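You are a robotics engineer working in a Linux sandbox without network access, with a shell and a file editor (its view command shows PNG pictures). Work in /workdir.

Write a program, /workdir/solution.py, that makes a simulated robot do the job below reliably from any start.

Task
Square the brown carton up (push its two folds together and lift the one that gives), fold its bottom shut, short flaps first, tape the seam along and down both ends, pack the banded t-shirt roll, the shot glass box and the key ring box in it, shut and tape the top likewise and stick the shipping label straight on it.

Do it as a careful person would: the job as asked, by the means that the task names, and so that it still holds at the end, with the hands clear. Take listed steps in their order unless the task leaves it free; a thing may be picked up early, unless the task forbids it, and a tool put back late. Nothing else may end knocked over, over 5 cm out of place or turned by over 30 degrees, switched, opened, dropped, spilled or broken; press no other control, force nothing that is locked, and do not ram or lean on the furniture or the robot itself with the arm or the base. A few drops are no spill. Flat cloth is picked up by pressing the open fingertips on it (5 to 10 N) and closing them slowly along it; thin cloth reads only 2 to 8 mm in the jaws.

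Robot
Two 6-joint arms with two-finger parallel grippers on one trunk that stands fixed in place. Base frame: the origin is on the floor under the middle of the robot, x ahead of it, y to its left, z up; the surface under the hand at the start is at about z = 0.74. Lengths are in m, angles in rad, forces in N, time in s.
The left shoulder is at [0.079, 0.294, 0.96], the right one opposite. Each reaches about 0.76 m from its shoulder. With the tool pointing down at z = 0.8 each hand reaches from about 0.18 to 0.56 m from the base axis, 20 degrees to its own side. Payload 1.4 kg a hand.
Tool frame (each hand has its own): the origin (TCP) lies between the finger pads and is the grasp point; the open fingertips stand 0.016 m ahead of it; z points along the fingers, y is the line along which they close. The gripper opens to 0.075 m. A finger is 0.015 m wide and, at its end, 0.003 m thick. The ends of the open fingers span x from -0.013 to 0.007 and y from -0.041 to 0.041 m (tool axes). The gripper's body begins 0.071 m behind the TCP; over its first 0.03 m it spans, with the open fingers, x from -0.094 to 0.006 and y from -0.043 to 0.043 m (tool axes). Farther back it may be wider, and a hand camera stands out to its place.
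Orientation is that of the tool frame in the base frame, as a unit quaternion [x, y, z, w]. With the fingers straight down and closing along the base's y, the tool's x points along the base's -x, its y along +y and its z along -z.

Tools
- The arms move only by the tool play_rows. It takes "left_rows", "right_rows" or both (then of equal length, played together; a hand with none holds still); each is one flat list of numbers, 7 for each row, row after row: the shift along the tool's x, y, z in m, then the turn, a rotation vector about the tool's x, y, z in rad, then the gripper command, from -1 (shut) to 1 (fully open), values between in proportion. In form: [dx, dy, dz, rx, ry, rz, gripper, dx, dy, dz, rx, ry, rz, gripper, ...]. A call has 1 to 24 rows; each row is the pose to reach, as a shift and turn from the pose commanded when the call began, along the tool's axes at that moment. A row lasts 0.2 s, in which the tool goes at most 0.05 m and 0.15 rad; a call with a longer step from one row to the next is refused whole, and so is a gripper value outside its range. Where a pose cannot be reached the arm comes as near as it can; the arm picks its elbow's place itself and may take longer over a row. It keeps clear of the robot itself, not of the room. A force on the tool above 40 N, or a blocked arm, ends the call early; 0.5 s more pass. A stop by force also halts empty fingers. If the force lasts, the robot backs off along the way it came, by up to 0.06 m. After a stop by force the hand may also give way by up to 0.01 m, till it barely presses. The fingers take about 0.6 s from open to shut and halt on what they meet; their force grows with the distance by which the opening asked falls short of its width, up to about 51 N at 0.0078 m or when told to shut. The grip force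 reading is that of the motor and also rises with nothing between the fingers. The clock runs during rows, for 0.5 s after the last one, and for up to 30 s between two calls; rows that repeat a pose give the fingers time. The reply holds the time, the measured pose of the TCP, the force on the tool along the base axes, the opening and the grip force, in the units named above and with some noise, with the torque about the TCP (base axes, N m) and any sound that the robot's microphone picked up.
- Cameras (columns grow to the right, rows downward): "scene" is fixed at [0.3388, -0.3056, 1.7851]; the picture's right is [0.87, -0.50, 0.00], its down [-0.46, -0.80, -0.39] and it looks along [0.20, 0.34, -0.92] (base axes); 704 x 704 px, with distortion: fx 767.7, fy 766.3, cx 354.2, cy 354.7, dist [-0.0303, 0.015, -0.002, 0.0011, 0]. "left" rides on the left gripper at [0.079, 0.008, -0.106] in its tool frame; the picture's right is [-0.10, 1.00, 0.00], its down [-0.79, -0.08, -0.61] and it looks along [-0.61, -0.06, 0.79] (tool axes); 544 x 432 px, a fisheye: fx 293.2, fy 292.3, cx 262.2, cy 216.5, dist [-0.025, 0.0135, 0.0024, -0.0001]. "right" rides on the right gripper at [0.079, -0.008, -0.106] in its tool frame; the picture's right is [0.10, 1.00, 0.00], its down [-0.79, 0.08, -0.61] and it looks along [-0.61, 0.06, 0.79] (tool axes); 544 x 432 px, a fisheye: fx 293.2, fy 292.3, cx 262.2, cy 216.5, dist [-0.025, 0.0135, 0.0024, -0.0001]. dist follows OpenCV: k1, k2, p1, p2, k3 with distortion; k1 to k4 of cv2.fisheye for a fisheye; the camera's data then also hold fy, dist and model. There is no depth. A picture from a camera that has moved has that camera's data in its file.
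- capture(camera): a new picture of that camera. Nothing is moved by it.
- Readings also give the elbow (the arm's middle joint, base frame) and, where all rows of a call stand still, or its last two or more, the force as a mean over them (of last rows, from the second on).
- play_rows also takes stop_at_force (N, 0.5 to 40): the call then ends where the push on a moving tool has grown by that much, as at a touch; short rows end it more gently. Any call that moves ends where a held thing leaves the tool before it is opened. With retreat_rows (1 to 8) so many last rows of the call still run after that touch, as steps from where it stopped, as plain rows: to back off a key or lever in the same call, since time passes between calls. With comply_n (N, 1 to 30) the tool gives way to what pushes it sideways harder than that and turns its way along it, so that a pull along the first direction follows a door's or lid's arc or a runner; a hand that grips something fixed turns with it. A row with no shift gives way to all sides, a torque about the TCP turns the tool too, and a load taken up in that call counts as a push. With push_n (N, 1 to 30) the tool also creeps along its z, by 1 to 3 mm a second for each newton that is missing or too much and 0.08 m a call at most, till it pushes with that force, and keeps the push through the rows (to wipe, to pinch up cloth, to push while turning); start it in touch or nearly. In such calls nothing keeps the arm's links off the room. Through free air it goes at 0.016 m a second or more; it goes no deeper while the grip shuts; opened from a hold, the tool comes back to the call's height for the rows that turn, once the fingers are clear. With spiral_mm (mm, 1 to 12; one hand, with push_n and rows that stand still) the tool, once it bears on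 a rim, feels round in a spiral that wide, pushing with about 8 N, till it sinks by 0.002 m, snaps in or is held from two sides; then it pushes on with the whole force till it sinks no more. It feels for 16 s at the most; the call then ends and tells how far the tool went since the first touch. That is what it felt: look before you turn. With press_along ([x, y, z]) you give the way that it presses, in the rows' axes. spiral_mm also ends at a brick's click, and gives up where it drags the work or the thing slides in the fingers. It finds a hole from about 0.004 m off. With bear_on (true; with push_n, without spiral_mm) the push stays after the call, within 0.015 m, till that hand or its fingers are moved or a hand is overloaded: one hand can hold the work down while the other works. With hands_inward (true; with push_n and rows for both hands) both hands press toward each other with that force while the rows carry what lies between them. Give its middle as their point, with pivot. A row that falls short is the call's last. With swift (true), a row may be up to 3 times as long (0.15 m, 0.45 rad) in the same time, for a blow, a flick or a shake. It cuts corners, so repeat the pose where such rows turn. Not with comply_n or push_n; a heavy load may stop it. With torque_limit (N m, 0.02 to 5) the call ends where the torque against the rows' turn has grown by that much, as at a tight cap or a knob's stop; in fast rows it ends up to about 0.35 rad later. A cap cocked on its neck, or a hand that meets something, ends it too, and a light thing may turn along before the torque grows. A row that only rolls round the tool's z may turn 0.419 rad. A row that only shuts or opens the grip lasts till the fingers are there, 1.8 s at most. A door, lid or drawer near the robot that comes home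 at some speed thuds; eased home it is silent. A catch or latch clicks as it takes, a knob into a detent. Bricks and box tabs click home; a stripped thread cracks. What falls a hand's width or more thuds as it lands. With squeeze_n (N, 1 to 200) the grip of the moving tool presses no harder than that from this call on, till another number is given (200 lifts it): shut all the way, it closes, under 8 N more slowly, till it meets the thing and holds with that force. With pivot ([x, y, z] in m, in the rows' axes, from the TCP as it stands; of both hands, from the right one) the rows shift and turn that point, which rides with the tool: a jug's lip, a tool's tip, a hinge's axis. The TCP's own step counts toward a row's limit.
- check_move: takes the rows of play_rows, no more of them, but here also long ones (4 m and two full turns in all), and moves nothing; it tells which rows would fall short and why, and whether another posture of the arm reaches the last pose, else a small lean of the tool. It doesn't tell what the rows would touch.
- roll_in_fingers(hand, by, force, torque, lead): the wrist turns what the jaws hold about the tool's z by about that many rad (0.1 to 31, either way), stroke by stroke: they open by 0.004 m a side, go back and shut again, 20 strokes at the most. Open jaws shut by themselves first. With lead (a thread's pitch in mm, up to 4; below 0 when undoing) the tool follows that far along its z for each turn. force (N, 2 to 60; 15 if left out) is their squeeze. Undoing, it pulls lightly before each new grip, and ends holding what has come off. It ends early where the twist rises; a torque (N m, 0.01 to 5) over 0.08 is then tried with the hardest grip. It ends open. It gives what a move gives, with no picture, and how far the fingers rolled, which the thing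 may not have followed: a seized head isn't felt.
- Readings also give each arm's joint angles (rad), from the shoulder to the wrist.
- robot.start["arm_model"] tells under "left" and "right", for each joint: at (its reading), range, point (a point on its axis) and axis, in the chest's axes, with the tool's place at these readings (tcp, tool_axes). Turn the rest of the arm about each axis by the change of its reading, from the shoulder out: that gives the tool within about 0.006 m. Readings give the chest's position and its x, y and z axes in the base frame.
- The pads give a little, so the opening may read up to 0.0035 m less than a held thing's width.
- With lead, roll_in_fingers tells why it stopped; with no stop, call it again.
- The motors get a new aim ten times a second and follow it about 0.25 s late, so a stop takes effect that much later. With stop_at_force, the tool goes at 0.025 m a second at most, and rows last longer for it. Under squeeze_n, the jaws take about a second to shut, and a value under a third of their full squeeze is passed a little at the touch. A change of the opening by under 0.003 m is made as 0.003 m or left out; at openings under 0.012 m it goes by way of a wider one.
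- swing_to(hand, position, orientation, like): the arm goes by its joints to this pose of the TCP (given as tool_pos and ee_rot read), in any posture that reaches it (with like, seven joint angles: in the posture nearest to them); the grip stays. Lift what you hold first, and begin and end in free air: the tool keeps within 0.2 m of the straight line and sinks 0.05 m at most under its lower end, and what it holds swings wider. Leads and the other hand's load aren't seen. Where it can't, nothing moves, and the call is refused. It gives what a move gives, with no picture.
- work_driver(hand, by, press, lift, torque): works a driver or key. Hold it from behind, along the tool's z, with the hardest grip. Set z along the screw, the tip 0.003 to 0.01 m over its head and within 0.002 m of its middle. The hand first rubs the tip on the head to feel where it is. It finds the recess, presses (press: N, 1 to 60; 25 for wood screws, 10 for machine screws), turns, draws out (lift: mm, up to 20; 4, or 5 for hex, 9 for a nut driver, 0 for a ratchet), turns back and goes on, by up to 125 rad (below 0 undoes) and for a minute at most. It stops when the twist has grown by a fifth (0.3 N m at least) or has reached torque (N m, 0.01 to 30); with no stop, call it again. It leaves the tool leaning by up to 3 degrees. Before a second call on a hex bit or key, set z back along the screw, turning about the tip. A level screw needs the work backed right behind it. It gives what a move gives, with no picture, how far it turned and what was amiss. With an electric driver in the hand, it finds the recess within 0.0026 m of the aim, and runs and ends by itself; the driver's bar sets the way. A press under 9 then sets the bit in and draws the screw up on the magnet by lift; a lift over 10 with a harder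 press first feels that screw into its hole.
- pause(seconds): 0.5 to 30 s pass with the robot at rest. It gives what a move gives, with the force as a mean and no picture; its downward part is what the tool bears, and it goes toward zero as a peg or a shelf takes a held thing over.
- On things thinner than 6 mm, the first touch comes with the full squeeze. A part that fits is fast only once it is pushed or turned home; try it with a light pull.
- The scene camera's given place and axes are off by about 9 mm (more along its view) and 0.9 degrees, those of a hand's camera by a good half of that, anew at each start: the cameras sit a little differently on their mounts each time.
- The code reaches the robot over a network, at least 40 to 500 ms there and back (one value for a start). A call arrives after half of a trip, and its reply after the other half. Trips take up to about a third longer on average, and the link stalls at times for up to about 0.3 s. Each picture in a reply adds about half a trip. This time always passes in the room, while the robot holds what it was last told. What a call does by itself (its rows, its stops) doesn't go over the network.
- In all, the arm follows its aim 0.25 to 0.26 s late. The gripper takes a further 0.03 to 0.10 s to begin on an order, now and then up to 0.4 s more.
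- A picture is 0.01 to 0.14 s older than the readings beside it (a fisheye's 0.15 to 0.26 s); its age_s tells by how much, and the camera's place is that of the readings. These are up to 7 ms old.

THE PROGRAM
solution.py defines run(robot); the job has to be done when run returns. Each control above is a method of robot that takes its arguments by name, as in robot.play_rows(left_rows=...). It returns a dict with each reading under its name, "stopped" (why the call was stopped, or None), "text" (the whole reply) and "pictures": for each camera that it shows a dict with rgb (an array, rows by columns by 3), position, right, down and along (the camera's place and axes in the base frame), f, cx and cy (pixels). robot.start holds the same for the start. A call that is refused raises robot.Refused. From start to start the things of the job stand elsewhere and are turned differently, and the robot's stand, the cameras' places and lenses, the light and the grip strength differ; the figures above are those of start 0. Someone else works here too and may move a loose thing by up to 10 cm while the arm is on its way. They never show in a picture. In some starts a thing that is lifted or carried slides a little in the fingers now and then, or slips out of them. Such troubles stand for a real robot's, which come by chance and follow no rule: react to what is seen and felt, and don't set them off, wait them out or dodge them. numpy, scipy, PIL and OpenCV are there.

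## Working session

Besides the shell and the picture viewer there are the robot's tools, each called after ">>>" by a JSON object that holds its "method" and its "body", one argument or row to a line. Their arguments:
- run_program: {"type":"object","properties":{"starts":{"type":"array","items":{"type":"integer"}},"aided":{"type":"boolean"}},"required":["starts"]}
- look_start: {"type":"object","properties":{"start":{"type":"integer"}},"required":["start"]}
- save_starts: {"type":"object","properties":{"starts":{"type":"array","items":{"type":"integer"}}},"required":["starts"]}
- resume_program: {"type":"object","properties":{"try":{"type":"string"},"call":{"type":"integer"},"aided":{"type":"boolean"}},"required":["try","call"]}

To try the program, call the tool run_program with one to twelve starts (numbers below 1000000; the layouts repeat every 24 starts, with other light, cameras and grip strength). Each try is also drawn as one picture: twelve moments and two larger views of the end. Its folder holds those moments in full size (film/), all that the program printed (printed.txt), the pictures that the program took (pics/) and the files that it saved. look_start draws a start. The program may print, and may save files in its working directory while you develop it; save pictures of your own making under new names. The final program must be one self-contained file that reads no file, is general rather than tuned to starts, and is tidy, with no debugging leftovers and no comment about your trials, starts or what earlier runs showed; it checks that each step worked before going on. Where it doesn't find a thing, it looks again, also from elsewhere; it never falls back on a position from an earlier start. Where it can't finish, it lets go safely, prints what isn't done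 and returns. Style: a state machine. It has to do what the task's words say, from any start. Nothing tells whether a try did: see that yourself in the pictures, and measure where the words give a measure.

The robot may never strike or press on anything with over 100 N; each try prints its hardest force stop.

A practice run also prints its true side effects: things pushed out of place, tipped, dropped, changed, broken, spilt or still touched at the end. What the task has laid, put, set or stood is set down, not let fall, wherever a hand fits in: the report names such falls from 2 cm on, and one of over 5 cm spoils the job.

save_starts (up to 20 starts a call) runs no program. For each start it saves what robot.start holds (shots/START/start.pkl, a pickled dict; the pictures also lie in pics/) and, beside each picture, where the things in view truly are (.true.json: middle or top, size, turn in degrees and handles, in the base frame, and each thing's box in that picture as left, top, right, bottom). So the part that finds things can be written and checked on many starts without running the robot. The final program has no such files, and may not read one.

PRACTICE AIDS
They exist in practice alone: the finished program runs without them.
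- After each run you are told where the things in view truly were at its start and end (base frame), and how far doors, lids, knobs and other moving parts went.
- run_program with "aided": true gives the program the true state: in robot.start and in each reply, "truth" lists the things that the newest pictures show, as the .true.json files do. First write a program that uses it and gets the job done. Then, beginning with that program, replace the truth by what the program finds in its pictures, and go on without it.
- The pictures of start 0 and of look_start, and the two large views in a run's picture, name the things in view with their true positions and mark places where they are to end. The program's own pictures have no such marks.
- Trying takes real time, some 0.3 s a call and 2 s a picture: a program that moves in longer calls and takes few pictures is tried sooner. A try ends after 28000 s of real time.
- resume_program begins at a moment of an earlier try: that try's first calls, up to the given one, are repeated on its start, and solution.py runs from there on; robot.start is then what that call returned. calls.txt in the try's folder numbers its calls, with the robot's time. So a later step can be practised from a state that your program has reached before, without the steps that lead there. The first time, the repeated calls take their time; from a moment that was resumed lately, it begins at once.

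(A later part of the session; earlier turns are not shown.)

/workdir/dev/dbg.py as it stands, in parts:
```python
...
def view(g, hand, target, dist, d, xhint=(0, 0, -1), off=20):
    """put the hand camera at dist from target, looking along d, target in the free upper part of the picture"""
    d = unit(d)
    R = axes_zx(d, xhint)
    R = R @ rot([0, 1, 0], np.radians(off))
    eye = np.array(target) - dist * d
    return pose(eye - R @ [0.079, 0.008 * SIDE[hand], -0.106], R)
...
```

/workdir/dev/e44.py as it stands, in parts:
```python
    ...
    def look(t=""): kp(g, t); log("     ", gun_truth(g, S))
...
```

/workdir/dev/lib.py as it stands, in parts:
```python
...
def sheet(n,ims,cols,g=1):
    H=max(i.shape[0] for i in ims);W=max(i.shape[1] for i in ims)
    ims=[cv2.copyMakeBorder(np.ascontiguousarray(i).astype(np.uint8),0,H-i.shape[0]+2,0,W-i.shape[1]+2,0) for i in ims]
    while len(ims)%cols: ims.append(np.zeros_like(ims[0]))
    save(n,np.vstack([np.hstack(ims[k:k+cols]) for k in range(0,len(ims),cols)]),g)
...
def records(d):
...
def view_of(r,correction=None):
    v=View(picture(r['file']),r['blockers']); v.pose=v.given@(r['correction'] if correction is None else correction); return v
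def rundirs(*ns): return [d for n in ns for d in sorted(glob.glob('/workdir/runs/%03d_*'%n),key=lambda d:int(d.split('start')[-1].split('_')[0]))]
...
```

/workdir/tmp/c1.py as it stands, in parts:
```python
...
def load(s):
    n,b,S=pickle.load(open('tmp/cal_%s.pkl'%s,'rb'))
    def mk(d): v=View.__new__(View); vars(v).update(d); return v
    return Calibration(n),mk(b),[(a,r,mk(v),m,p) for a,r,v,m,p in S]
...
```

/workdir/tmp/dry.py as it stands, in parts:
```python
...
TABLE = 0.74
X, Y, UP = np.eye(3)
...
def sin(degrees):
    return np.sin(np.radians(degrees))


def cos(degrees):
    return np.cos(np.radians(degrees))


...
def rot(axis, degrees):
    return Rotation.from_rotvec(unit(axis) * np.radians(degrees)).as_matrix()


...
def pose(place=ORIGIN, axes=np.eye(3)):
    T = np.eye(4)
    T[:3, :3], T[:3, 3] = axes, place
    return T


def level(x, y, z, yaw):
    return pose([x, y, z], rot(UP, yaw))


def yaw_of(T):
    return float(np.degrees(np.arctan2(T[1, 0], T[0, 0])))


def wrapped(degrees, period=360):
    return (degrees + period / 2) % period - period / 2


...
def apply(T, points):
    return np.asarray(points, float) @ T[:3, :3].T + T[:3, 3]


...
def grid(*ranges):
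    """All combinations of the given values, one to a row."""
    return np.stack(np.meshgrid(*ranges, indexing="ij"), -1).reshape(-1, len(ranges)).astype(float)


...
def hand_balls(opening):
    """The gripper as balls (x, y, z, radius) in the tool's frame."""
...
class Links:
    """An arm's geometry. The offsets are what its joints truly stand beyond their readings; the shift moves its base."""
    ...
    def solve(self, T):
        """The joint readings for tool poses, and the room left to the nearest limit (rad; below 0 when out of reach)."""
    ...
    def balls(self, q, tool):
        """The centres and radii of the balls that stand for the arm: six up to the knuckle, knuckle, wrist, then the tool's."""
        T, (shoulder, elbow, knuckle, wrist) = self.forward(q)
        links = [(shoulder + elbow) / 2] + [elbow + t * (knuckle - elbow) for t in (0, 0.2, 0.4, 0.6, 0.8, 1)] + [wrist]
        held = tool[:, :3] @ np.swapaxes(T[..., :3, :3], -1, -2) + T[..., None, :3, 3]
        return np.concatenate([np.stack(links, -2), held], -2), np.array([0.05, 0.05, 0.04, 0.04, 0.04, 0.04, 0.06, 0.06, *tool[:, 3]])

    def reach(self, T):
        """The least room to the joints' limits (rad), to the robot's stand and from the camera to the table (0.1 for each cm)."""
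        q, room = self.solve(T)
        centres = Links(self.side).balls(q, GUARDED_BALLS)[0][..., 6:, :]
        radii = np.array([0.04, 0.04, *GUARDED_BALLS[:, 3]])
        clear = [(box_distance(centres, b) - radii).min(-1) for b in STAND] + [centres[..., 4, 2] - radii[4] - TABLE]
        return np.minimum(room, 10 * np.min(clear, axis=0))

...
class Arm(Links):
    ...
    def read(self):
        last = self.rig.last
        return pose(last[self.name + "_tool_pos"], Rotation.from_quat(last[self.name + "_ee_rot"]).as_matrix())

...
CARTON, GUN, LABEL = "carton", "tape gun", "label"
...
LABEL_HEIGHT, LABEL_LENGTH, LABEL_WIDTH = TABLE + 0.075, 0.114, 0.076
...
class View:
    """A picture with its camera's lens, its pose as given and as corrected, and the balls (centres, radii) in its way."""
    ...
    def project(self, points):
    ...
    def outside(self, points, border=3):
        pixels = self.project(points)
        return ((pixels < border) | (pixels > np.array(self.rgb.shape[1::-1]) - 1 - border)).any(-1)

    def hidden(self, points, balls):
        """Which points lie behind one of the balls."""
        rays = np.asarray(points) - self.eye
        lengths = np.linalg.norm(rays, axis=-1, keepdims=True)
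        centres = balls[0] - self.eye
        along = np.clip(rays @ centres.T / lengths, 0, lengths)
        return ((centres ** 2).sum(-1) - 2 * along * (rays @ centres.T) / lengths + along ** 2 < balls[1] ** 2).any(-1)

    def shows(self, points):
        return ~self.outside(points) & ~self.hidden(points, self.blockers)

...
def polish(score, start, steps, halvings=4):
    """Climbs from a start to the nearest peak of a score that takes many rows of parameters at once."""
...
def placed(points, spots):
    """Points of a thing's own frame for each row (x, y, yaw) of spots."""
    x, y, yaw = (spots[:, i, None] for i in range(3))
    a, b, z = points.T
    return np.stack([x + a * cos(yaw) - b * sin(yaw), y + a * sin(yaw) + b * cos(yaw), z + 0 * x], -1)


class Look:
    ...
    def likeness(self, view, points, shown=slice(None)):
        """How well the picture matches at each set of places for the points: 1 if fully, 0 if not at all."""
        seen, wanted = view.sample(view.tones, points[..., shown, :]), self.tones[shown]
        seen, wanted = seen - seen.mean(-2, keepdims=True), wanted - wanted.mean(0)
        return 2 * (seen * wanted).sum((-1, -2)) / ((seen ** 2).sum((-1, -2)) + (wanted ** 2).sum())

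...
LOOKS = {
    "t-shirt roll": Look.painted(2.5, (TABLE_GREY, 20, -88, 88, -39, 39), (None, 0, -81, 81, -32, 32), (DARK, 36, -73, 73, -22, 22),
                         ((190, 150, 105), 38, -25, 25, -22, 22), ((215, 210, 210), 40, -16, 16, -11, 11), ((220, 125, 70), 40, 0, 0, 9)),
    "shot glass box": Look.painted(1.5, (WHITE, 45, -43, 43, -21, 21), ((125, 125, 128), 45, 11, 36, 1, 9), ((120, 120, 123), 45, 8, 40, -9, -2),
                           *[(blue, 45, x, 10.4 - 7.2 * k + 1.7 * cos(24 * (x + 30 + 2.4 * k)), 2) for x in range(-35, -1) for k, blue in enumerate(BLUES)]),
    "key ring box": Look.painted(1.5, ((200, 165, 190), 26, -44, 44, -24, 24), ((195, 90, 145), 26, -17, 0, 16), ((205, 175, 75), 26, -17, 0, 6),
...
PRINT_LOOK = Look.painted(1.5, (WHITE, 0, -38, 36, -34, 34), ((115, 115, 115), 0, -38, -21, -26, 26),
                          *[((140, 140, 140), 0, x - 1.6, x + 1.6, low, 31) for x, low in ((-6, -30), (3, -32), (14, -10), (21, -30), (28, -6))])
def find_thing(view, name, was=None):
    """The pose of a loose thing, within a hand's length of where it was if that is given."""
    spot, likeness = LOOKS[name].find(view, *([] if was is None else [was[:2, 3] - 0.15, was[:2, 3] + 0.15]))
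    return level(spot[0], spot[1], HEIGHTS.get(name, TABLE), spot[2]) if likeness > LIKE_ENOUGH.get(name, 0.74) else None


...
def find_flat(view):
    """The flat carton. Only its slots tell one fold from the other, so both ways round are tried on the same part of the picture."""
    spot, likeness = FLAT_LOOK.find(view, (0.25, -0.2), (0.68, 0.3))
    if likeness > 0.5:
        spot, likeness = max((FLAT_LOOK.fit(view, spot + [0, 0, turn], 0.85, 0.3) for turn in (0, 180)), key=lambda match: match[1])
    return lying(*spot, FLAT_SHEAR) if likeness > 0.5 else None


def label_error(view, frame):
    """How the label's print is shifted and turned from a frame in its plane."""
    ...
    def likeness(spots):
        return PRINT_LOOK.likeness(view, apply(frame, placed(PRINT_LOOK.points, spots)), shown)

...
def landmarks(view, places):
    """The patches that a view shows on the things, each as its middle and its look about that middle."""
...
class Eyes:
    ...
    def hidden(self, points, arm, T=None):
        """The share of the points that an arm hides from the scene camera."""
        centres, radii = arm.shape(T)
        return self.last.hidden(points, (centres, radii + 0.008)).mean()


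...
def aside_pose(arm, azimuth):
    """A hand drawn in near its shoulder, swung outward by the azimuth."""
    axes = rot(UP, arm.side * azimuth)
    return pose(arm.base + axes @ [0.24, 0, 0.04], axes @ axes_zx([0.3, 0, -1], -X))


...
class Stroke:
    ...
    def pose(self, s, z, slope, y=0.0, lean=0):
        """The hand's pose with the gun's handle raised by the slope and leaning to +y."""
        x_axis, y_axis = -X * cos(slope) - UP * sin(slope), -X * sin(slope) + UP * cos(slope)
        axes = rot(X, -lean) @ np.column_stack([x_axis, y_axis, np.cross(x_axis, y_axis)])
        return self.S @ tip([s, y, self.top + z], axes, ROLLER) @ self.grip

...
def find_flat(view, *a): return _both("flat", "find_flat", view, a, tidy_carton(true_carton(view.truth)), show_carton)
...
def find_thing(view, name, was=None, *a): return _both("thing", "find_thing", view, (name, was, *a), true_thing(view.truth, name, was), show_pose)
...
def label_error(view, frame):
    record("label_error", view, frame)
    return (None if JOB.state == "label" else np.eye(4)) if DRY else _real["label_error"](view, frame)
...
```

```bash
cd /workdir
for s in 247 251 210; do head -9 runs/107_start$s/log.txt | cut -c1-150; done; cat > tmp/t1.py <<'E'
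exec(open('/workdir/dev/lib.py').read())
ims=[]
for s in (247,251,210):
    R=[r for r in records('/workdir/runs/107_start%d'%s) if r['kind']=='view' and r['camera']=='scene'][:2]
    scene,after=[view_of(r) for r in R]
    places = {name: T for name in LOOKS if (T := find_thing(scene, name)) is not None}
    if flat := find_flat(scene): places[CARTON] = level(*flat.frame[:3, 3], yaw_of(flat.frame))
    marks=landmarks(scene,places)
    print(s,scene.eye,list(places),[(m.round(2).tolist(),round(float(look.likeness(after, look.points + m * [1, 1, 0])),2)) for m,look in marks])
    ims+=[cv2.resize(v.rgb,(520,520)) for v in (scene,after)]
sheet('a',ims[::2]+ims[1::2],3)
E
python3 tmp/t1.py
```

```text
== calibrate #0 t=0
  #3 scene find_thing t-shirt roll None (0.4s)
  #3 scene find_thing shot glass box [ 0.344 -0.328  0.74 ] yaw -91.7 | off [ -2.1 -17.8   0. ] -0.7 (0.6s)
  #3 scene find_thing key ring box None (0.4s)
  #3 scene find_thing tape gun None (0.5s)
  #3 scene find_thing label [ 0.491 -0.3    0.815] yaw -14.1 | off [ -0.5 -20.    0. ] -1.1 (0.7s)
  #3 scene find_flat None (1.6s)
** TROUBLE calibrate #54 the things have moved meanwhile ['calibrate:1618']
== calibrate #60 t=104
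== calibrate #0 t=0
  #3 scene find_thing t-shirt roll None (0.4s)
  #3 scene find_thing shot glass box None (0.4s)
  #3 scene find_thing key ring box None (0.4s)
  #3 scene find_thing tape gun None (0.3s)
  #3 scene find_thing label None (0.5s)
  #3 scene find_flat None (0.2s)
** TROUBLE calibrate #54 the things have moved meanwhile ['calibrate:1618']
== calibrate #60 t=102
== calibrate #0 t=0
  #3 scene find_thing t-shirt roll None (0.4s)
  #3 scene find_thing shot glass box None (0.5s)
  #3 scene find_thing key ring box None (0.6s)
  #3 scene find_thing tape gun [0.621 0.315 0.769] yaw 13.8 (0.4s)
  #3 scene find_thing label [ 0.68  -0.18   0.815] yaw 10.9 | off [ 27.5 -29.9   0. ] -1.1 (1.0s)
  #3 scene find_flat None (0.2s)
** TROUBLE calibrate #54 the things have moved meanwhile ['calibrate:1618']
== calibrate #60 t=93
247 [-0.364  1.155  2.294] ['shot glass box', 'label'] [([0.34, -0.33, 0.78], 1.0), ([0.47, -0.29, 0.82], 1.0), ([0.53, -0.31, 0.82], 1.0)]
251 [0.103 0.606 1.406] [] []
210 [0.179 0.754 1.326] ['tape gun', 'label'] [([0.66, -0.18, 0.82], 1.0), ([0.72, -0.17, 0.82], 1.0)]
```

View /workdir/tmp/a.png

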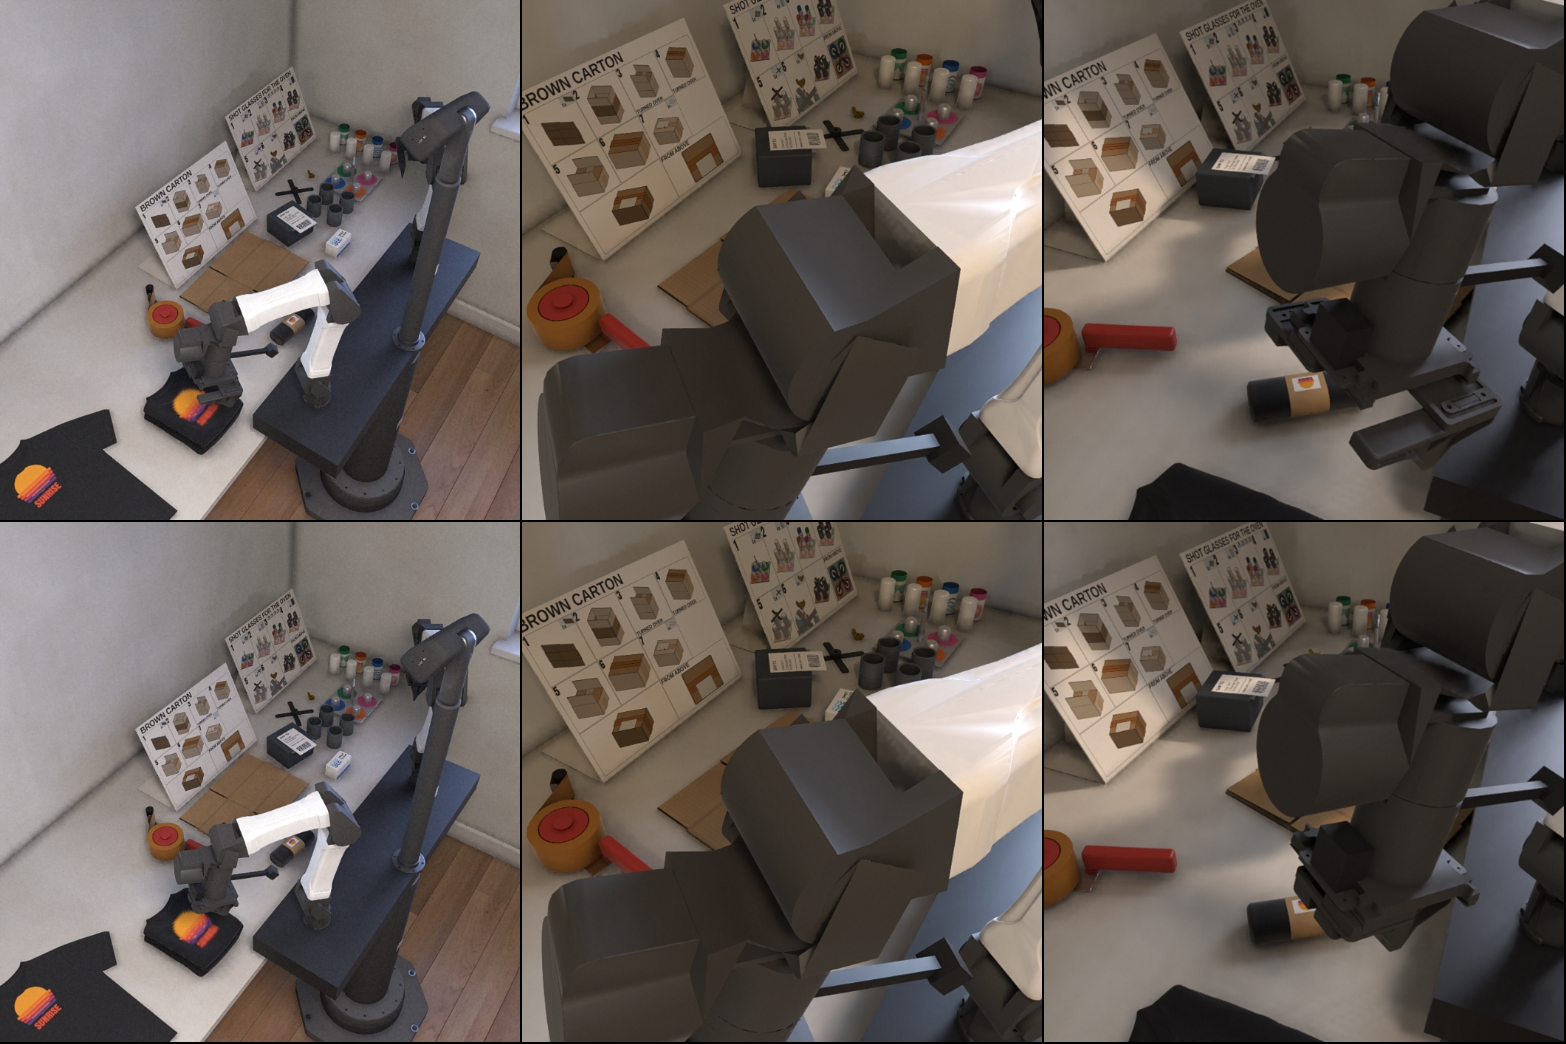

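```bash
cd /workdir; cat > tmp/t1.py <<'E'
exec(open('/workdir/dev/lib.py').read())
C={}
for d in glob.glob('/workdir/shots/*'):
    s=int(os.path.basename(d)); C[s]=json.load(open(d+'/pics/000_scene.json'))
pickle.dump(C,open('tmp/cams.pkl','wb'))
out=[]
for s,c in C.items():
    p,a=np.array(c['position']),np.array(c['along']); t=p+a*(0.76-p[2])/a[2]
    out.append((round(np.degrees(np.arccos(-a[2]))),s,p.round(2).tolist(),round(np.degrees(np.arctan2(-a[1],-a[0]))),round(float(np.linalg.norm(t-p)),2),t[:2].round(2).tolist(),round(c['f'])))
out.sort(); print(len(out))
for o in out[-30:]: print(o)
print(np.percentile([o[0] for o in out],[0,10,25,50,75,90]), np.percentile([o[4] for o in out],[0,10,25,50,75,90,100]))
E
python3 tmp/t1.py; grep -n "rest(" src/*.py | cut -c1-120
```

```text
92
(19, 246, [0.15, -0.02, 1.78], 172, 1.08, [0.51, -0.07], 601)
(20, 1, [0.37, -0.22, 1.82], -119, 1.13, [0.55, 0.12], 791)
(20, 7, [0.09, -0.21, 1.98], -159, 1.3, [0.51, -0.05], 906)
(20, 18, [0.27, -0.27, 1.79], -129, 1.09, [0.51, 0.02], 706)
(20, 203, [0.32, -0.34, 1.8], -116, 1.11, [0.49, 0.01], 748)
(20, 206, [0.29, -0.28, 1.77], -119, 1.08, [0.47, 0.05], 650)
(20, 222, [0.17, -0.11, 1.78], -170, 1.08, [0.54, -0.05], 664)
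(20, 224, [0.13, -0.15, 1.77], -158, 1.08, [0.47, -0.01], 605)
(20, 230, [0.35, -0.33, 1.76], -109, 1.07, [0.47, 0.02], 656)
(20, 239, [0.06, -0.1, 2.11], -157, 1.44, [0.52, 0.09], 906)
(21, 10, [0.18, -0.33, 2.08], -139, 1.41, [0.55, -0.0], 887)
(21, 19, [0.13, -0.13, 1.74], -161, 1.05, [0.48, -0.01], 736)
(21, 232, [0.21, -0.17, 1.77], -152, 1.08, [0.55, 0.01], 796)
(21, 258, [0.32, -0.34, 1.81], -119, 1.13, [0.52, 0.02], 741)
(22, 34, [0.35, -0.4, 1.75], -110, 1.07, [0.49, -0.03], 602)
(22, 214, [0.24, -0.21, 1.79], -132, 1.11, [0.51, 0.1], 784)
(22, 252, [0.22, -0.26, 1.75], -150, 1.06, [0.56, -0.06], 694)
(23, 0, [0.34, -0.31, 1.79], -120, 1.11, [0.56, 0.07], 768)
(23, 259, [0.02, -0.19, 2.04], -159, 1.39, [0.52, 0.0], 906)
(24, 13, [0.21, -0.26, 1.74], -134, 1.07, [0.5, 0.05], 704)
(24, 254, [0.15, -0.19, 1.76], -142, 1.1, [0.5, 0.08], 725)
(33, 205, [0.43, 0.53, 1.58], 100, 0.97, [0.52, 0.01], 702)
(38, 23, [0.01, -0.35, 1.63], -139, 1.1, [0.52, 0.08], 749)
(41, 218, [0.23, -0.65, 1.65], -111, 1.17, [0.5, 0.06], 755)
(45, 247, [-0.36, 1.15, 2.29], 124, 2.17, [0.5, -0.11], 906)
(46, 256, [0.36, 0.68, 1.41], 102, 0.94, [0.49, 0.01], 701)
(47, 220, [0.09, 0.92, 1.67], 116, 1.34, [0.53, 0.04], 906)
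(47, 251, [0.1, 0.61, 1.41], 123, 0.95, [0.48, 0.03], 737)
(52, 15, [0.27, 0.65, 1.33], 109, 0.93, [0.51, -0.04], 742)
(54, 210, [0.18, 0.75, 1.33], 111, 0.96, [0.46, 0.03], 741)
[ 2.   9.  13.  16.5 20.  24. ] [0.93  1.01  1.038 1.07  1.1   1.13  2.17 ]
src/7_bench.py:44:    def rest(self, arm, azimuth=0):
src/7_bench.py:52:                self.rest(arm, min((0, 20, 40, 60, -15), key=lambda azimuth: 0.0002 * abs(azimuth)
src/7_bench.py:74:                self.rest(arm, 60)
src/7_bench.py:81:            self.rest(arm, 20)
src/7_bench.py:164:                    self.rest(arm.other)
src/8_job.py:229:            self.rest(arm, 55)
src/8_job.py:240:            self.rest(arm, 55)
src/8_job.py:253:            self.rest(arm, 55)
src/8_job.py:445:        self.rest(self.left)
src/8_job.py:525:        self.rest(arm.other)
src/8_job.py:588:        self.rest(right)
src/8_job.py:632:        self.rest(right)
src/8_job.py:722:        self.rest(arm.other)
src/8_job.py:773:        self.rest(left, 20)
src/8_job.py:795:        self.rest(right, 20)
src/8_job.py:802:        self.rest(self.right, 20)
src/8_job.py:808:        self.rest(left, 20)
src/8_job.py:818:            self.rest(arm, 20)
```

```bash
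cd /workdir; cat > tmp/t1.py <<'E'
exec(open('/workdir/dev/lib.py').read())
C=pickle.load(open('tmp/cams.pkl','rb'))
P=grid(np.linspace(0.22, 0.72, 11), np.linspace(-0.42, 0.52, 19), [TABLE + 0.02])
AZ=(-30,-15,0,20,40,60,75,90,105,120)
print([round(float(Links(1.0).reach(aside_pose(Links(1.0),a))),2) for a in AZ])
for s in (205,23,218,247,256,220,251,15,210,0,7,13,254,259,10):
    v=View(dict(C[s],rgb=np.zeros((704,704,3)))); row=[]
    for side in (1.0,-1.0):
        L=Links(side); h=[]
        for a in AZ:
            c,r=L.balls(L.solve(aside_pose(L,a))[0],hand_balls(0.075)); h.append(int(100*v.hidden(P,(c,r+0.008)).mean()))
        row.append(h)
    print(s,row,'outside',int(100*v.outside(P).mean()))
E
python3 tmp/t1.py; for s in 218 220 205 23 2 18 5; do echo $s; grep -A14 "== label" runs/107_start$s/log.txt | grep -v "^==\|find_carton\|>>" | cut -c1-150; done
```

```text
[0.4, 0.4, 0.4, 0.4, 0.4, 0.4, 0.4, 0.4, 0.4, 0.4]
205 [[4, 7, 8, 6, 1, 0, 0, 0, 0, 0], [0, 0, 0, 0, 0, 0, 0, 0, 0, 0]] outside 10
23 [[9, 4, 1, 0, 0, 0, 0, 0, 0, 0], [26, 26, 26, 21, 9, 3, 2, 1, 1, 2]] outside 4
218 [[2, 0, 0, 0, 0, 0, 0, 0, 0, 0], [22, 26, 26, 20, 14, 2, 0, 0, 0, 0]] outside 1
247 [[21, 24, 27, 24, 26, 24, 21, 16, 10, 7], [1, 0, 0, 0, 0, 0, 0, 0, 0, 0]] outside 0
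256 [[10, 14, 21, 18, 4, 0, 0, 0, 0, 0], [0, 0, 0, 0, 0, 0, 0, 0, 0, 0]] outside 8
220 [[19, 26, 33, 41, 35, 22, 8, 0, 0, 0], [0, 0, 0, 0, 0, 0, 0, 0, 0, 0]] outside 0
251 [[28, 39, 49, 63, 78, 71, 29, 0, 0, 0], [0, 0, 0, 0, 0, 0, 0, 0, 0, 0]] outside 8
15 [[13, 21, 30, 40, 29, 1, 0, 0, 0, 0], [0, 0, 0, 0, 0, 0, 0, 0, 0, 0]] outside 15
210 [[11, 18, 31, 42, 50, 30, 1, 0, 0, 0], [0, 0, 0, 0, 0, 0, 0, 0, 0, 0]] outside 6
0 [[7, 5, 2, 0, 0, 0, 0, 0, 0, 0], [6, 7, 8, 4, 0, 0, 0, 0, 0, 0]] outside 5
7 [[13, 11, 7, 1, 0, 0, 0, 0, 0, 0], [9, 11, 10, 4, 0, 0, 0, 0, 0, 0]] outside 5
13 [[11, 7, 3, 0, 0, 0, 0, 0, 0, 0], [10, 11, 11, 4, 0, 0, 0, 0, 0, 0]] outside 1
254 [[11, 9, 6, 0, 0, 0, 0, 0, 0, 0], [12, 13, 11, 3, 0, 0, 0, 0, 0, 0]] outside 2
259 [[15, 12, 9, 3, 0, 0, 0, 0, 0, 0], [11, 12, 11, 4, 0, 0, 0, 0, 0, 0]] outside 1
10 [[10, 9, 5, 0, 0, 0, 0, 0, 0, 0], [7, 8, 8, 6, 1, 0, 0, 0, 0, 0]] outside 1
218
label print [ 30.812 -28.25 ] -9.5625 0.0413
  #537 scene find_thing label [ 0.647 -0.246  0.815] yaw -14.2 | off [-1.6 -1.8  0. ] -0.2 (0.6s)
label 25 [0, 1]
label print [ 0.875 -3.625] -9.6875 0.6183
label print [-0.563  0.125] 8.875 0.8015
220
label print [-3. 22.] 80.0 0.0883
  #596 scene find_thing label [ 0.707 -0.178  0.815] yaw 5.6 | off [-4.8  0.7  0. ] -0.4 (0.6s)
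label 25 [0, -1]
label print [-8.313  3.625] 8.0625 0.4188
label print [ 2.125 -2.875] -7.5 0.7905
205
label print [ 24. -64.] -64.0 0.0771
  #513 scene find_thing label [ 0.634 -0.191  0.815] yaw -10.9 | off [-2.8 -0.3  0. ] 0.1 (0.6s)
label 30 [0, -1]
label print [-0.5    0.125] 1.0625 0.8551
label print [-0.  3.] -0.5 0.7938
23
label print [24. 22.] 80.0 0.1542
  #549 scene find_thing label [ 0.596 -0.225  0.815] yaw -2.1 | off [-3.4 -0.8  0. ] -0.1 (0.5s)
label 25 [0, -1]
label print [-8.875  1.5  ] 5.5 0.4275
label print [ 1.687 -1.75 ] -5.0 0.8287
2
label print [-6. 26.] 80.0 0.1084
  #528 scene find_thing label [ 0.647 -0.245  0.815] yaw -13.8 | off [-2.4 -0.9  0. ] 0.2 (0.6s)
label 25 [0, 1]
label print [ 4.687 -2.5  ] -0.3125 0.7936
label print [-1.375 -0.25 ] -0.5625 0.8116
18
label print [-2. 26.] 80.0 0.1099
  #516 scene find_thing label [ 0.652 -0.15   0.815] yaw 11.5 | off [-1.4  0.   0. ] -0.5 (0.7s)
label 25 [0, 1]
label print [1.375 0.875] -1.875 0.7702
label print [-0.438  0.125] 1.3125 0.7987
5
label print [-43.  24.] 80.0 0.135
  #506 scene find_thing label [ 0.62  -0.126  0.815] yaw 0.3 | off [-2.2 -0.8  0. ] 0.3 (0.6s)
label 40 [20, -1]
label print [7.312 1.625] -1.3125 0.7786
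label print [ 6.812 -1.   ] 0.5 0.8125
```

```bash
cd /workdir; cat > tmp/t1.py <<'E'
exec(open('/workdir/dev/lib.py').read())
note=lambda *a: None
end=np.array([-LABEL_LENGTH/2+0.017,0,0]); P=PRINT_LOOK.points-TABLE*UP; ims=[]
def hanging(view,nip):
    def points(spots):
        p=placed(P-end,spots[:,:3]*[1,1,1]); a=spots[:,3,None]
        return apply(nip,np.stack([p[...,0]*cos(a),p[...,1],-p[...,0]*sin(a)],-1))
    shown=view.shows(points(np.array([[0,0,0,28.]]))[0])
    f=lambda s: PRINT_LOOK.likeness(view,points(s),slice(None))
    spots=grid(np.arange(-0.008,0.009,0.002),(-0.005,0,0.005),range(-16,17,4),range(14,47,4))
    sp,sc=polish(f,spots[np.argmax(f(spots))],(0.001,0.002,1,2))
    return sp,sc,shown.mean(),points(sp[None])[0]
for d in rundirs(87,103,107):
    R=[r for r in records(d) if r['kind']=='label_error']
    if len(R)<3: continue
    r=R[1]; v=view_of(r); frame=r['args'][0]; nip=frame@pose(end)@pose(axes=rot(Y,-28))
    old=label_error(v,frame); sp,sc,sh,pts=hanging(v,nip); t=r['T'].get('shipping label'); last=label_error(view_of(R[-1]),R[-1]['args'][0])
    print(os.path.basename(d),'old',None if old is None else round(yaw_of(old),1),'new',(sp*[1000,1000,1,1]).round(1),round(sc,2),'shown',round(sh,2),'true',t and round(wrapped(t['yaw']+90-yaw_of(nip),180),1),'final',None if last is None else round(yaw_of(last),1))
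    if d[-3:] in ('218','220','t23','t15') and len(ims)<6:
        im=v.rgb.copy(); c=v.project(pts).mean(0).astype(int); ims.append(cv2.resize(im[max(c[1]-90,0):c[1]+90,max(c[0]-90,0):c[0]+90],(360,360)))
sheet('a',ims,4)
E
python3 tmp/t1.py
```

```text
087_start4 old 0.6 new [ 0.  -1.5  0.5 30.5] 0.86 shown 0.0 true -0.1 final -0.3
087_start6 old 0.7 new [ 2.8 -0.1  0.8 31. ] 0.79 shown 0.02 true 1.1 final -0.4
087_start10 old -0.9 new [ 4.8  0.   0.  33.4] 0.88 shown 0.0 true -0.1 final 0.4
087_start11 old 0.6 new [ 6.1  0.9  0.7 30.1] 0.85 shown 0.02 true 0.9 final -0.6
087_start12 old -0.5 new [ 1.6  2.  -0.9 30.5] 0.9 shown 0.0 true -0.7 final -0.1
087_start22 old -0.4 new [ 2.1 -2.5 -0.8 31.8] 0.83 shown 0.09 true -1.0 final 0.0
087_start24 old -0.4 new [12.3  2.1  0.2 34.4] 0.81 shown 0.1 true -0.4 final 1.1
087_start27 old 0.6 new [ 7.9 -0.2  0.6 30.6] 0.82 shown 0.01 true 0.5 final -0.8
103_start1 old 0.4 new [ 4.1  1.2  0.6 31.2] 0.87 shown 0.01 true 0.8 final 0.2
103_start5 old -0.9 new [13.5  2.8  0.8 34.8] 0.86 shown 0.1 true 0.3 final 1.2
103_start7 old -0.9 new [ 2.8 -3.6  0.4 33.2] 0.56 shown 0.01 true 0.0 final 0.0
103_start14 old -0.4 new [ 2.6  2.5  0.4 33.5] 0.81 shown 0.0 true 0.3 final 1.3
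103_start15 old None new [ 29.4 -25.6   8.8  43.5] 0.33 shown 0.0 true 0.1 final 0.3
103_start16 old -0.1 new [ 3.7 -0.6  0.8 32.9] 0.83 shown 0.0 true 0.6 final 0.7
103_start19 old 1.1 new [ 5.6 -2.5  0.6 31. ] 0.8 shown 0.01 true 0.2 final -0.6
103_start20 old 1.2 new [ 4.  -5.   1.3 34. ] 0.86 shown 0.07 true 1.0 final -0.2
103_start21 old -0.2 new [ 6.8 -3.   0.8 36.5] 0.84 shown 0.01 true -0.4 final 0.2
107_start2 old -0.3 new [ 7.2 -2.  -0.2 32. ] 0.83 shown 0.01 true -0.5 final -0.6
107_start5 old -1.3 new [12.4  2.9  0.5 35.6] 0.86 shown 0.14 true -0.2 final 0.5
107_start18 old -1.9 new [ 5.4  2.8 -0.4 33.9] 0.86 shown 0.0 true -0.7 final 1.3
107_start23 old 5.5 new [ 1.1  1.5  2.  37. ] 0.51 shown 0.0 true 0.8 final -5.0
107_start205 old 1.1 new [-0.4 -0.8  1.1 28.1] 0.85 shown 0.0 true 0.4 final -0.5
107_start218 old -9.7 new [14.4  5.9 -1.5 34.5] 0.8 shown 0.0 true 0.1 final 8.9
107_start220 old 8.1 new [-8.2 -3.3  1.9 36.8] 0.44 shown 0.0 true 0.1 final -7.5
```

View /workdir/tmp/a.png

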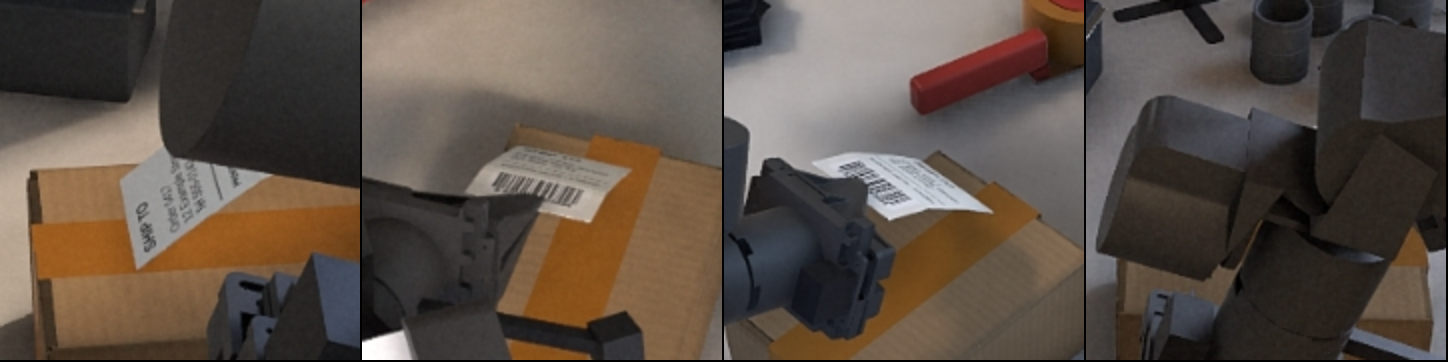

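```bash
cd /workdir; grep -A34 "== close" runs/107_start256/log.txt | tail -n +60 | sed -n '/#[3-9][0-9][0-9]/p;/fold/p' | head -30 | cut -c1-210; echo; grep -A24 "== turn_over" runs/107_start21/log.txt | cut -c1-200; grep turn_over runs/107_start21/moves.txt | cut -c1-150
```

```text
  #449 scene find_carton c [0.367 0.064 0.793] yaw 72.4 up 1.00 shear 0 flaps [ 4.  9. -3. -0.] | off [-3.2  3.9  1. ] 0.5 shear 1 flaps [ 5. -0. -4. -1.] (2.3s)
  #450 scene find_carton c [0.367 0.064 0.793] yaw 72.4 up 1.00 shear 0 flaps [ 4.  9. -3. -0.] | off [-3.2  4.   1. ] 0.5 shear 1 flaps [ 5. -0. -4. -1.] (2.5s)
== fold_short #450 t=894
== fold_short #450 t=894
fold left 0 [  0.015 -20.     -1.   ]
  #460 scene find_carton c [0.369 0.033 0.793] yaw 72.5 up 1.00 shear 0 flaps [ 4.  9. -3. -0.] | off [-3.2  4.1  1. ] 0.6 shear 1 flaps [-21.   0.  -4.  -1.] (2.3s)
fold left 2 [-0.03 10.    1.  ]
  #471 scene find_carton c [0.377 0.075 0.793] yaw 72.6 up 1.00 shear 0 flaps [ 3.  9. -3. -0.] | off [-3.2  4.   0.9] 0.4 shear 1 flaps [ 4.  0. -4.  0.] (2.5s)
fold right 3 [ 0. 30.  1.]
  #482 scene find_carton c [0.367 0.065 0.793] yaw 72.4 up 1.00 shear 0 flaps [ 4.  9. -3. -0.] | off [-3.3  4.5  1. ] 0.5 shear 1 flaps [ 5. -0. -4. -1.] (2.5s)
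** TROUBLE fold_short #482 a short flap's crease has not given ['fold_short:1927']
** TROUBLE fold_short #482 a short flap's crease has not given ['fold_short:1927']
== close #488 t=972
  #489 scene find_carton c [0.367 0.065 0.793] yaw 72.4 up 1.00 shear 0 flaps [ 4.  9. -3. -0.] | off [-3.3  4.2  1. ] 0.5 shear 1 flaps [ 4.  0. -4.  0.] (2.6s)
  #490 scene find_carton c [0.367 0.065 0.793] yaw 72.4 up 1.00 shear 0 flaps [ 4.  9. -3. -0.] | off [-3.3  4.1  1. ] 0.5 shear 1 flaps [ 4.  0. -4.  0.] (2.7s)
== fold_short #490 t=972
== fold_short #490 t=972
fold left 0 [  0.015 -20.     -1.   ]
  #500 scene find_carton c [0.368 0.029 0.793] yaw 72.5 up 1.00 shear 0 flaps [ 3.  9. -3. -0.] | off [-3.2  3.8  0.9] 0.4 shear 1 flaps [-22.   0.  -4.  -1.] (2.2s)
fold left 2 [-0.03 10.    1.  ]
  #511 scene find_carton c [0.38  0.078 0.793] yaw 73.5 up 1.00 shear 0 flaps [ 3.  9. -3. -0.] | off [-3.4  4.3  1. ] 0.2 shear 1 flaps [ 4.  0. -4.  0.] (2.3s)
fold right 3 [ 0. 30.  1.]
  #522 scene find_carton c [0.367 0.063 0.793] yaw 72.9 up 1.00 shear 0 flaps [ 4.  9. -3. -0.] | off [-3.   4.4  1. ] 0.4 shear 1 flaps [ 5. -0. -4. -1.] (2.4s)
** TROUBLE fold_short #522 a short flap's crease has not given ['fold_short:1927']
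** TROUBLE fold_short #522 a short flap's crease has not given ['fold_short:1927']
== END fold_short #528 t=1049
== END fold_short #528 t=1049

== turn_over #330 t=758
  #331 scene find_carton c [0.428 0.015 0.865] yaw 23.5 up 1.00 shear 1 flaps [90. 90. 90. 90.] | off [-2.3 -0.  -1.2] -0.1 shear 0 flaps [ 0. -0.  0. -0.] (6.9s)
  check rolled #339 c [0.378 0.038 0.85 ] yaw 94.9 up 0.00 shear 1 flaps [90. 90. 90. 90.] 
  #342 scene find_carton c [0.36  0.029 0.793] yaw 6.2 up 1.00 shear 2 flaps [89. -9. 90. 91.] | off [-18.8 -11.1 -25.4] -86.3 shear 1 flaps [89. -9. 90. 91.] (11.4s)
== pack #342 t=802
  #344 scene find_thing t-shirt roll [0.3   0.324 0.74 ] yaw -117.6 | off [-3.8  0.1  0. ] 0.4 (0.2s)
  #345 scene find_carton c [0.359 0.029 0.793] yaw 6.0 up 1.00 shear 2 flaps [90. -9. 90. 91.] | off [-19.4 -11.  -25.4] -85.1 shear 1 flaps [90. -9. 90. 91.] (2.7s)
  #348 left still_there t-shirt roll 0.89 [ 1.4  0.3 -0.4]
low [-0.    -0.001  0.004]
== pack #356 t=851
  #357 scene find_thing shot glass box [ 0.28  -0.322  0.74 ] yaw 15.0 | off [-1.2 -2.6  0. ] 1.0 (0.3s)
  #359 scene find_carton c [ 0.436 -0.122  0.793] yaw 12.4 up 1.00 shear -0 flaps [ 90.  90.  90. -10.] | off [-18.3  -3.5 -25.4] 86.7 shear 1 flaps [ 90.  90.  90. -10.] (10.7s)
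  #361 right still_there shot glass box 0.82 [-0.6  2.1  0. ]
   >> #367 the right forearm leant on something, up to 5 N
low [0.021 0.004 0.014]
   >> #368 the right forearm leant on something, up to 5 N
== pack #369 t=891
  #371 scene find_thing key ring box [ 0.321 -0.405  0.74 ] yaw 0.3 | off [-0.6 -3.1  0. ] 0.3 (0.3s)
  #372 scene find_carton None (11.1s)
  #375 scene find_carton None (10.7s)
  #377 right find_carton None (10.9s)
  #379 right find_carton None (8.9s)
  #381 right find_carton None (11.9s)
  #383 right find_carton None (9.0s)
  #385 right find_carton None (9.8s)
#332 turn_over 2069 l 13 at [380 128 831] F [0 0 2] q [ 0.24  0.25  0.    2.61 -0.58  0.86 -0.65] gap 0.0597
#333 turn_over 2069 r 11 at [470 -99 834] F [-5  0  1] q [ 0.16  0.93  0.    1.32  0.78  0.59 -0.06] gap 0.0
#334 turn_over 2070 l 3 at [387 102 828] F [-2  3  3] q [ 0.32  0.3   0.    2.55 -0.6   0.92 -0.59] gap 0.0597
#334 turn_over 2070 r 3 at [458 -72 829] F [10 -1 -2] q [0.23 0.9  0.   1.41 0.64 0.59 0.05] gap 0.0
#335 turn_over 2071 l 7 at [389  99 831] F [-6 12  0] q [ 0.33  0.3   0.    2.55 -0.61  0.91 -0.59] gap 0.0597 STRAIN [  32  -11  -42 -148  -78    2] 
#335 turn_over 2071 r 7 at [457 -68 833] F [  3 -10  -2] q [0.24 0.9  0.   1.41 0.64 0.58 0.06] gap 0.0 STRAIN [  61   -1   13   30 -118   30] 53
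#336 turn_over 2072 l 20 at [358  60 980] F [-5 12  0] q [ 0.27  0.08  0.    2.55 -0.92  0.54  0.33] gap 0.0597
#336 turn_over 2072 r 20 at [ 405 -116  983] F [  6 -12  -2] q [0.14 0.4  0.   1.6  0.92 0.59 0.07] gap 0.0 STRAIN [  51  -15    9   36 -123   40] 48
#337 turn_over 2072 l 19 at [362 102 993] F [-1 10 -3] q [ 0.08  0.3   0.    2.5  -1.    0.3   1.8 ] gap 0.0597
#337 turn_over 2072 r 19 at [ 394  -78 1002] F [  5 -12   1] q [0.24 0.15 0.   1.9  0.44 0.71 0.57] gap 0.0 STRAIN [  54   -5    8  -18 -107   37] 46
#338 turn_over 2072 l 19 at [351 129 855] F [-1 14  1] q [ 0.02  0.46  0.    2.46 -0.09  0.55  1.78] gap 0.0597
#338 turn_over 2072 r 19 at [371 -52 851] F [  6 -16   1] q [ 0.34  0.4   0.    2.32 -0.36  0.78  0.73] gap 0.0 STRAIN [  58    7   -3  -43 -100   35]
#340 turn_over 2075 l 5 at [353 132 847] F [1 2 0] q [ 0.02  0.46  0.    2.46 -0.08  0.59  1.78] gap 0.0597
#340 turn_over 2075 r 5 at [366 -55 844] F [-1 -1 -3] q [ 0.34  0.41  0.    2.33 -0.33  0.78  0.72] gap 0.0
#341 turn_over 2076 l 2 at [347 160 846] F [-2 -3  2] q [-0.08  0.47  0.    2.42  0.12  0.58  1.59] gap 0.0597
#341 turn_over 2076 r 2 at [366 -80 841] F [ 1  2 -1] q [ 0.26  0.4   0.    2.33 -0.26  0.73  0.63] gap 0.0
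```

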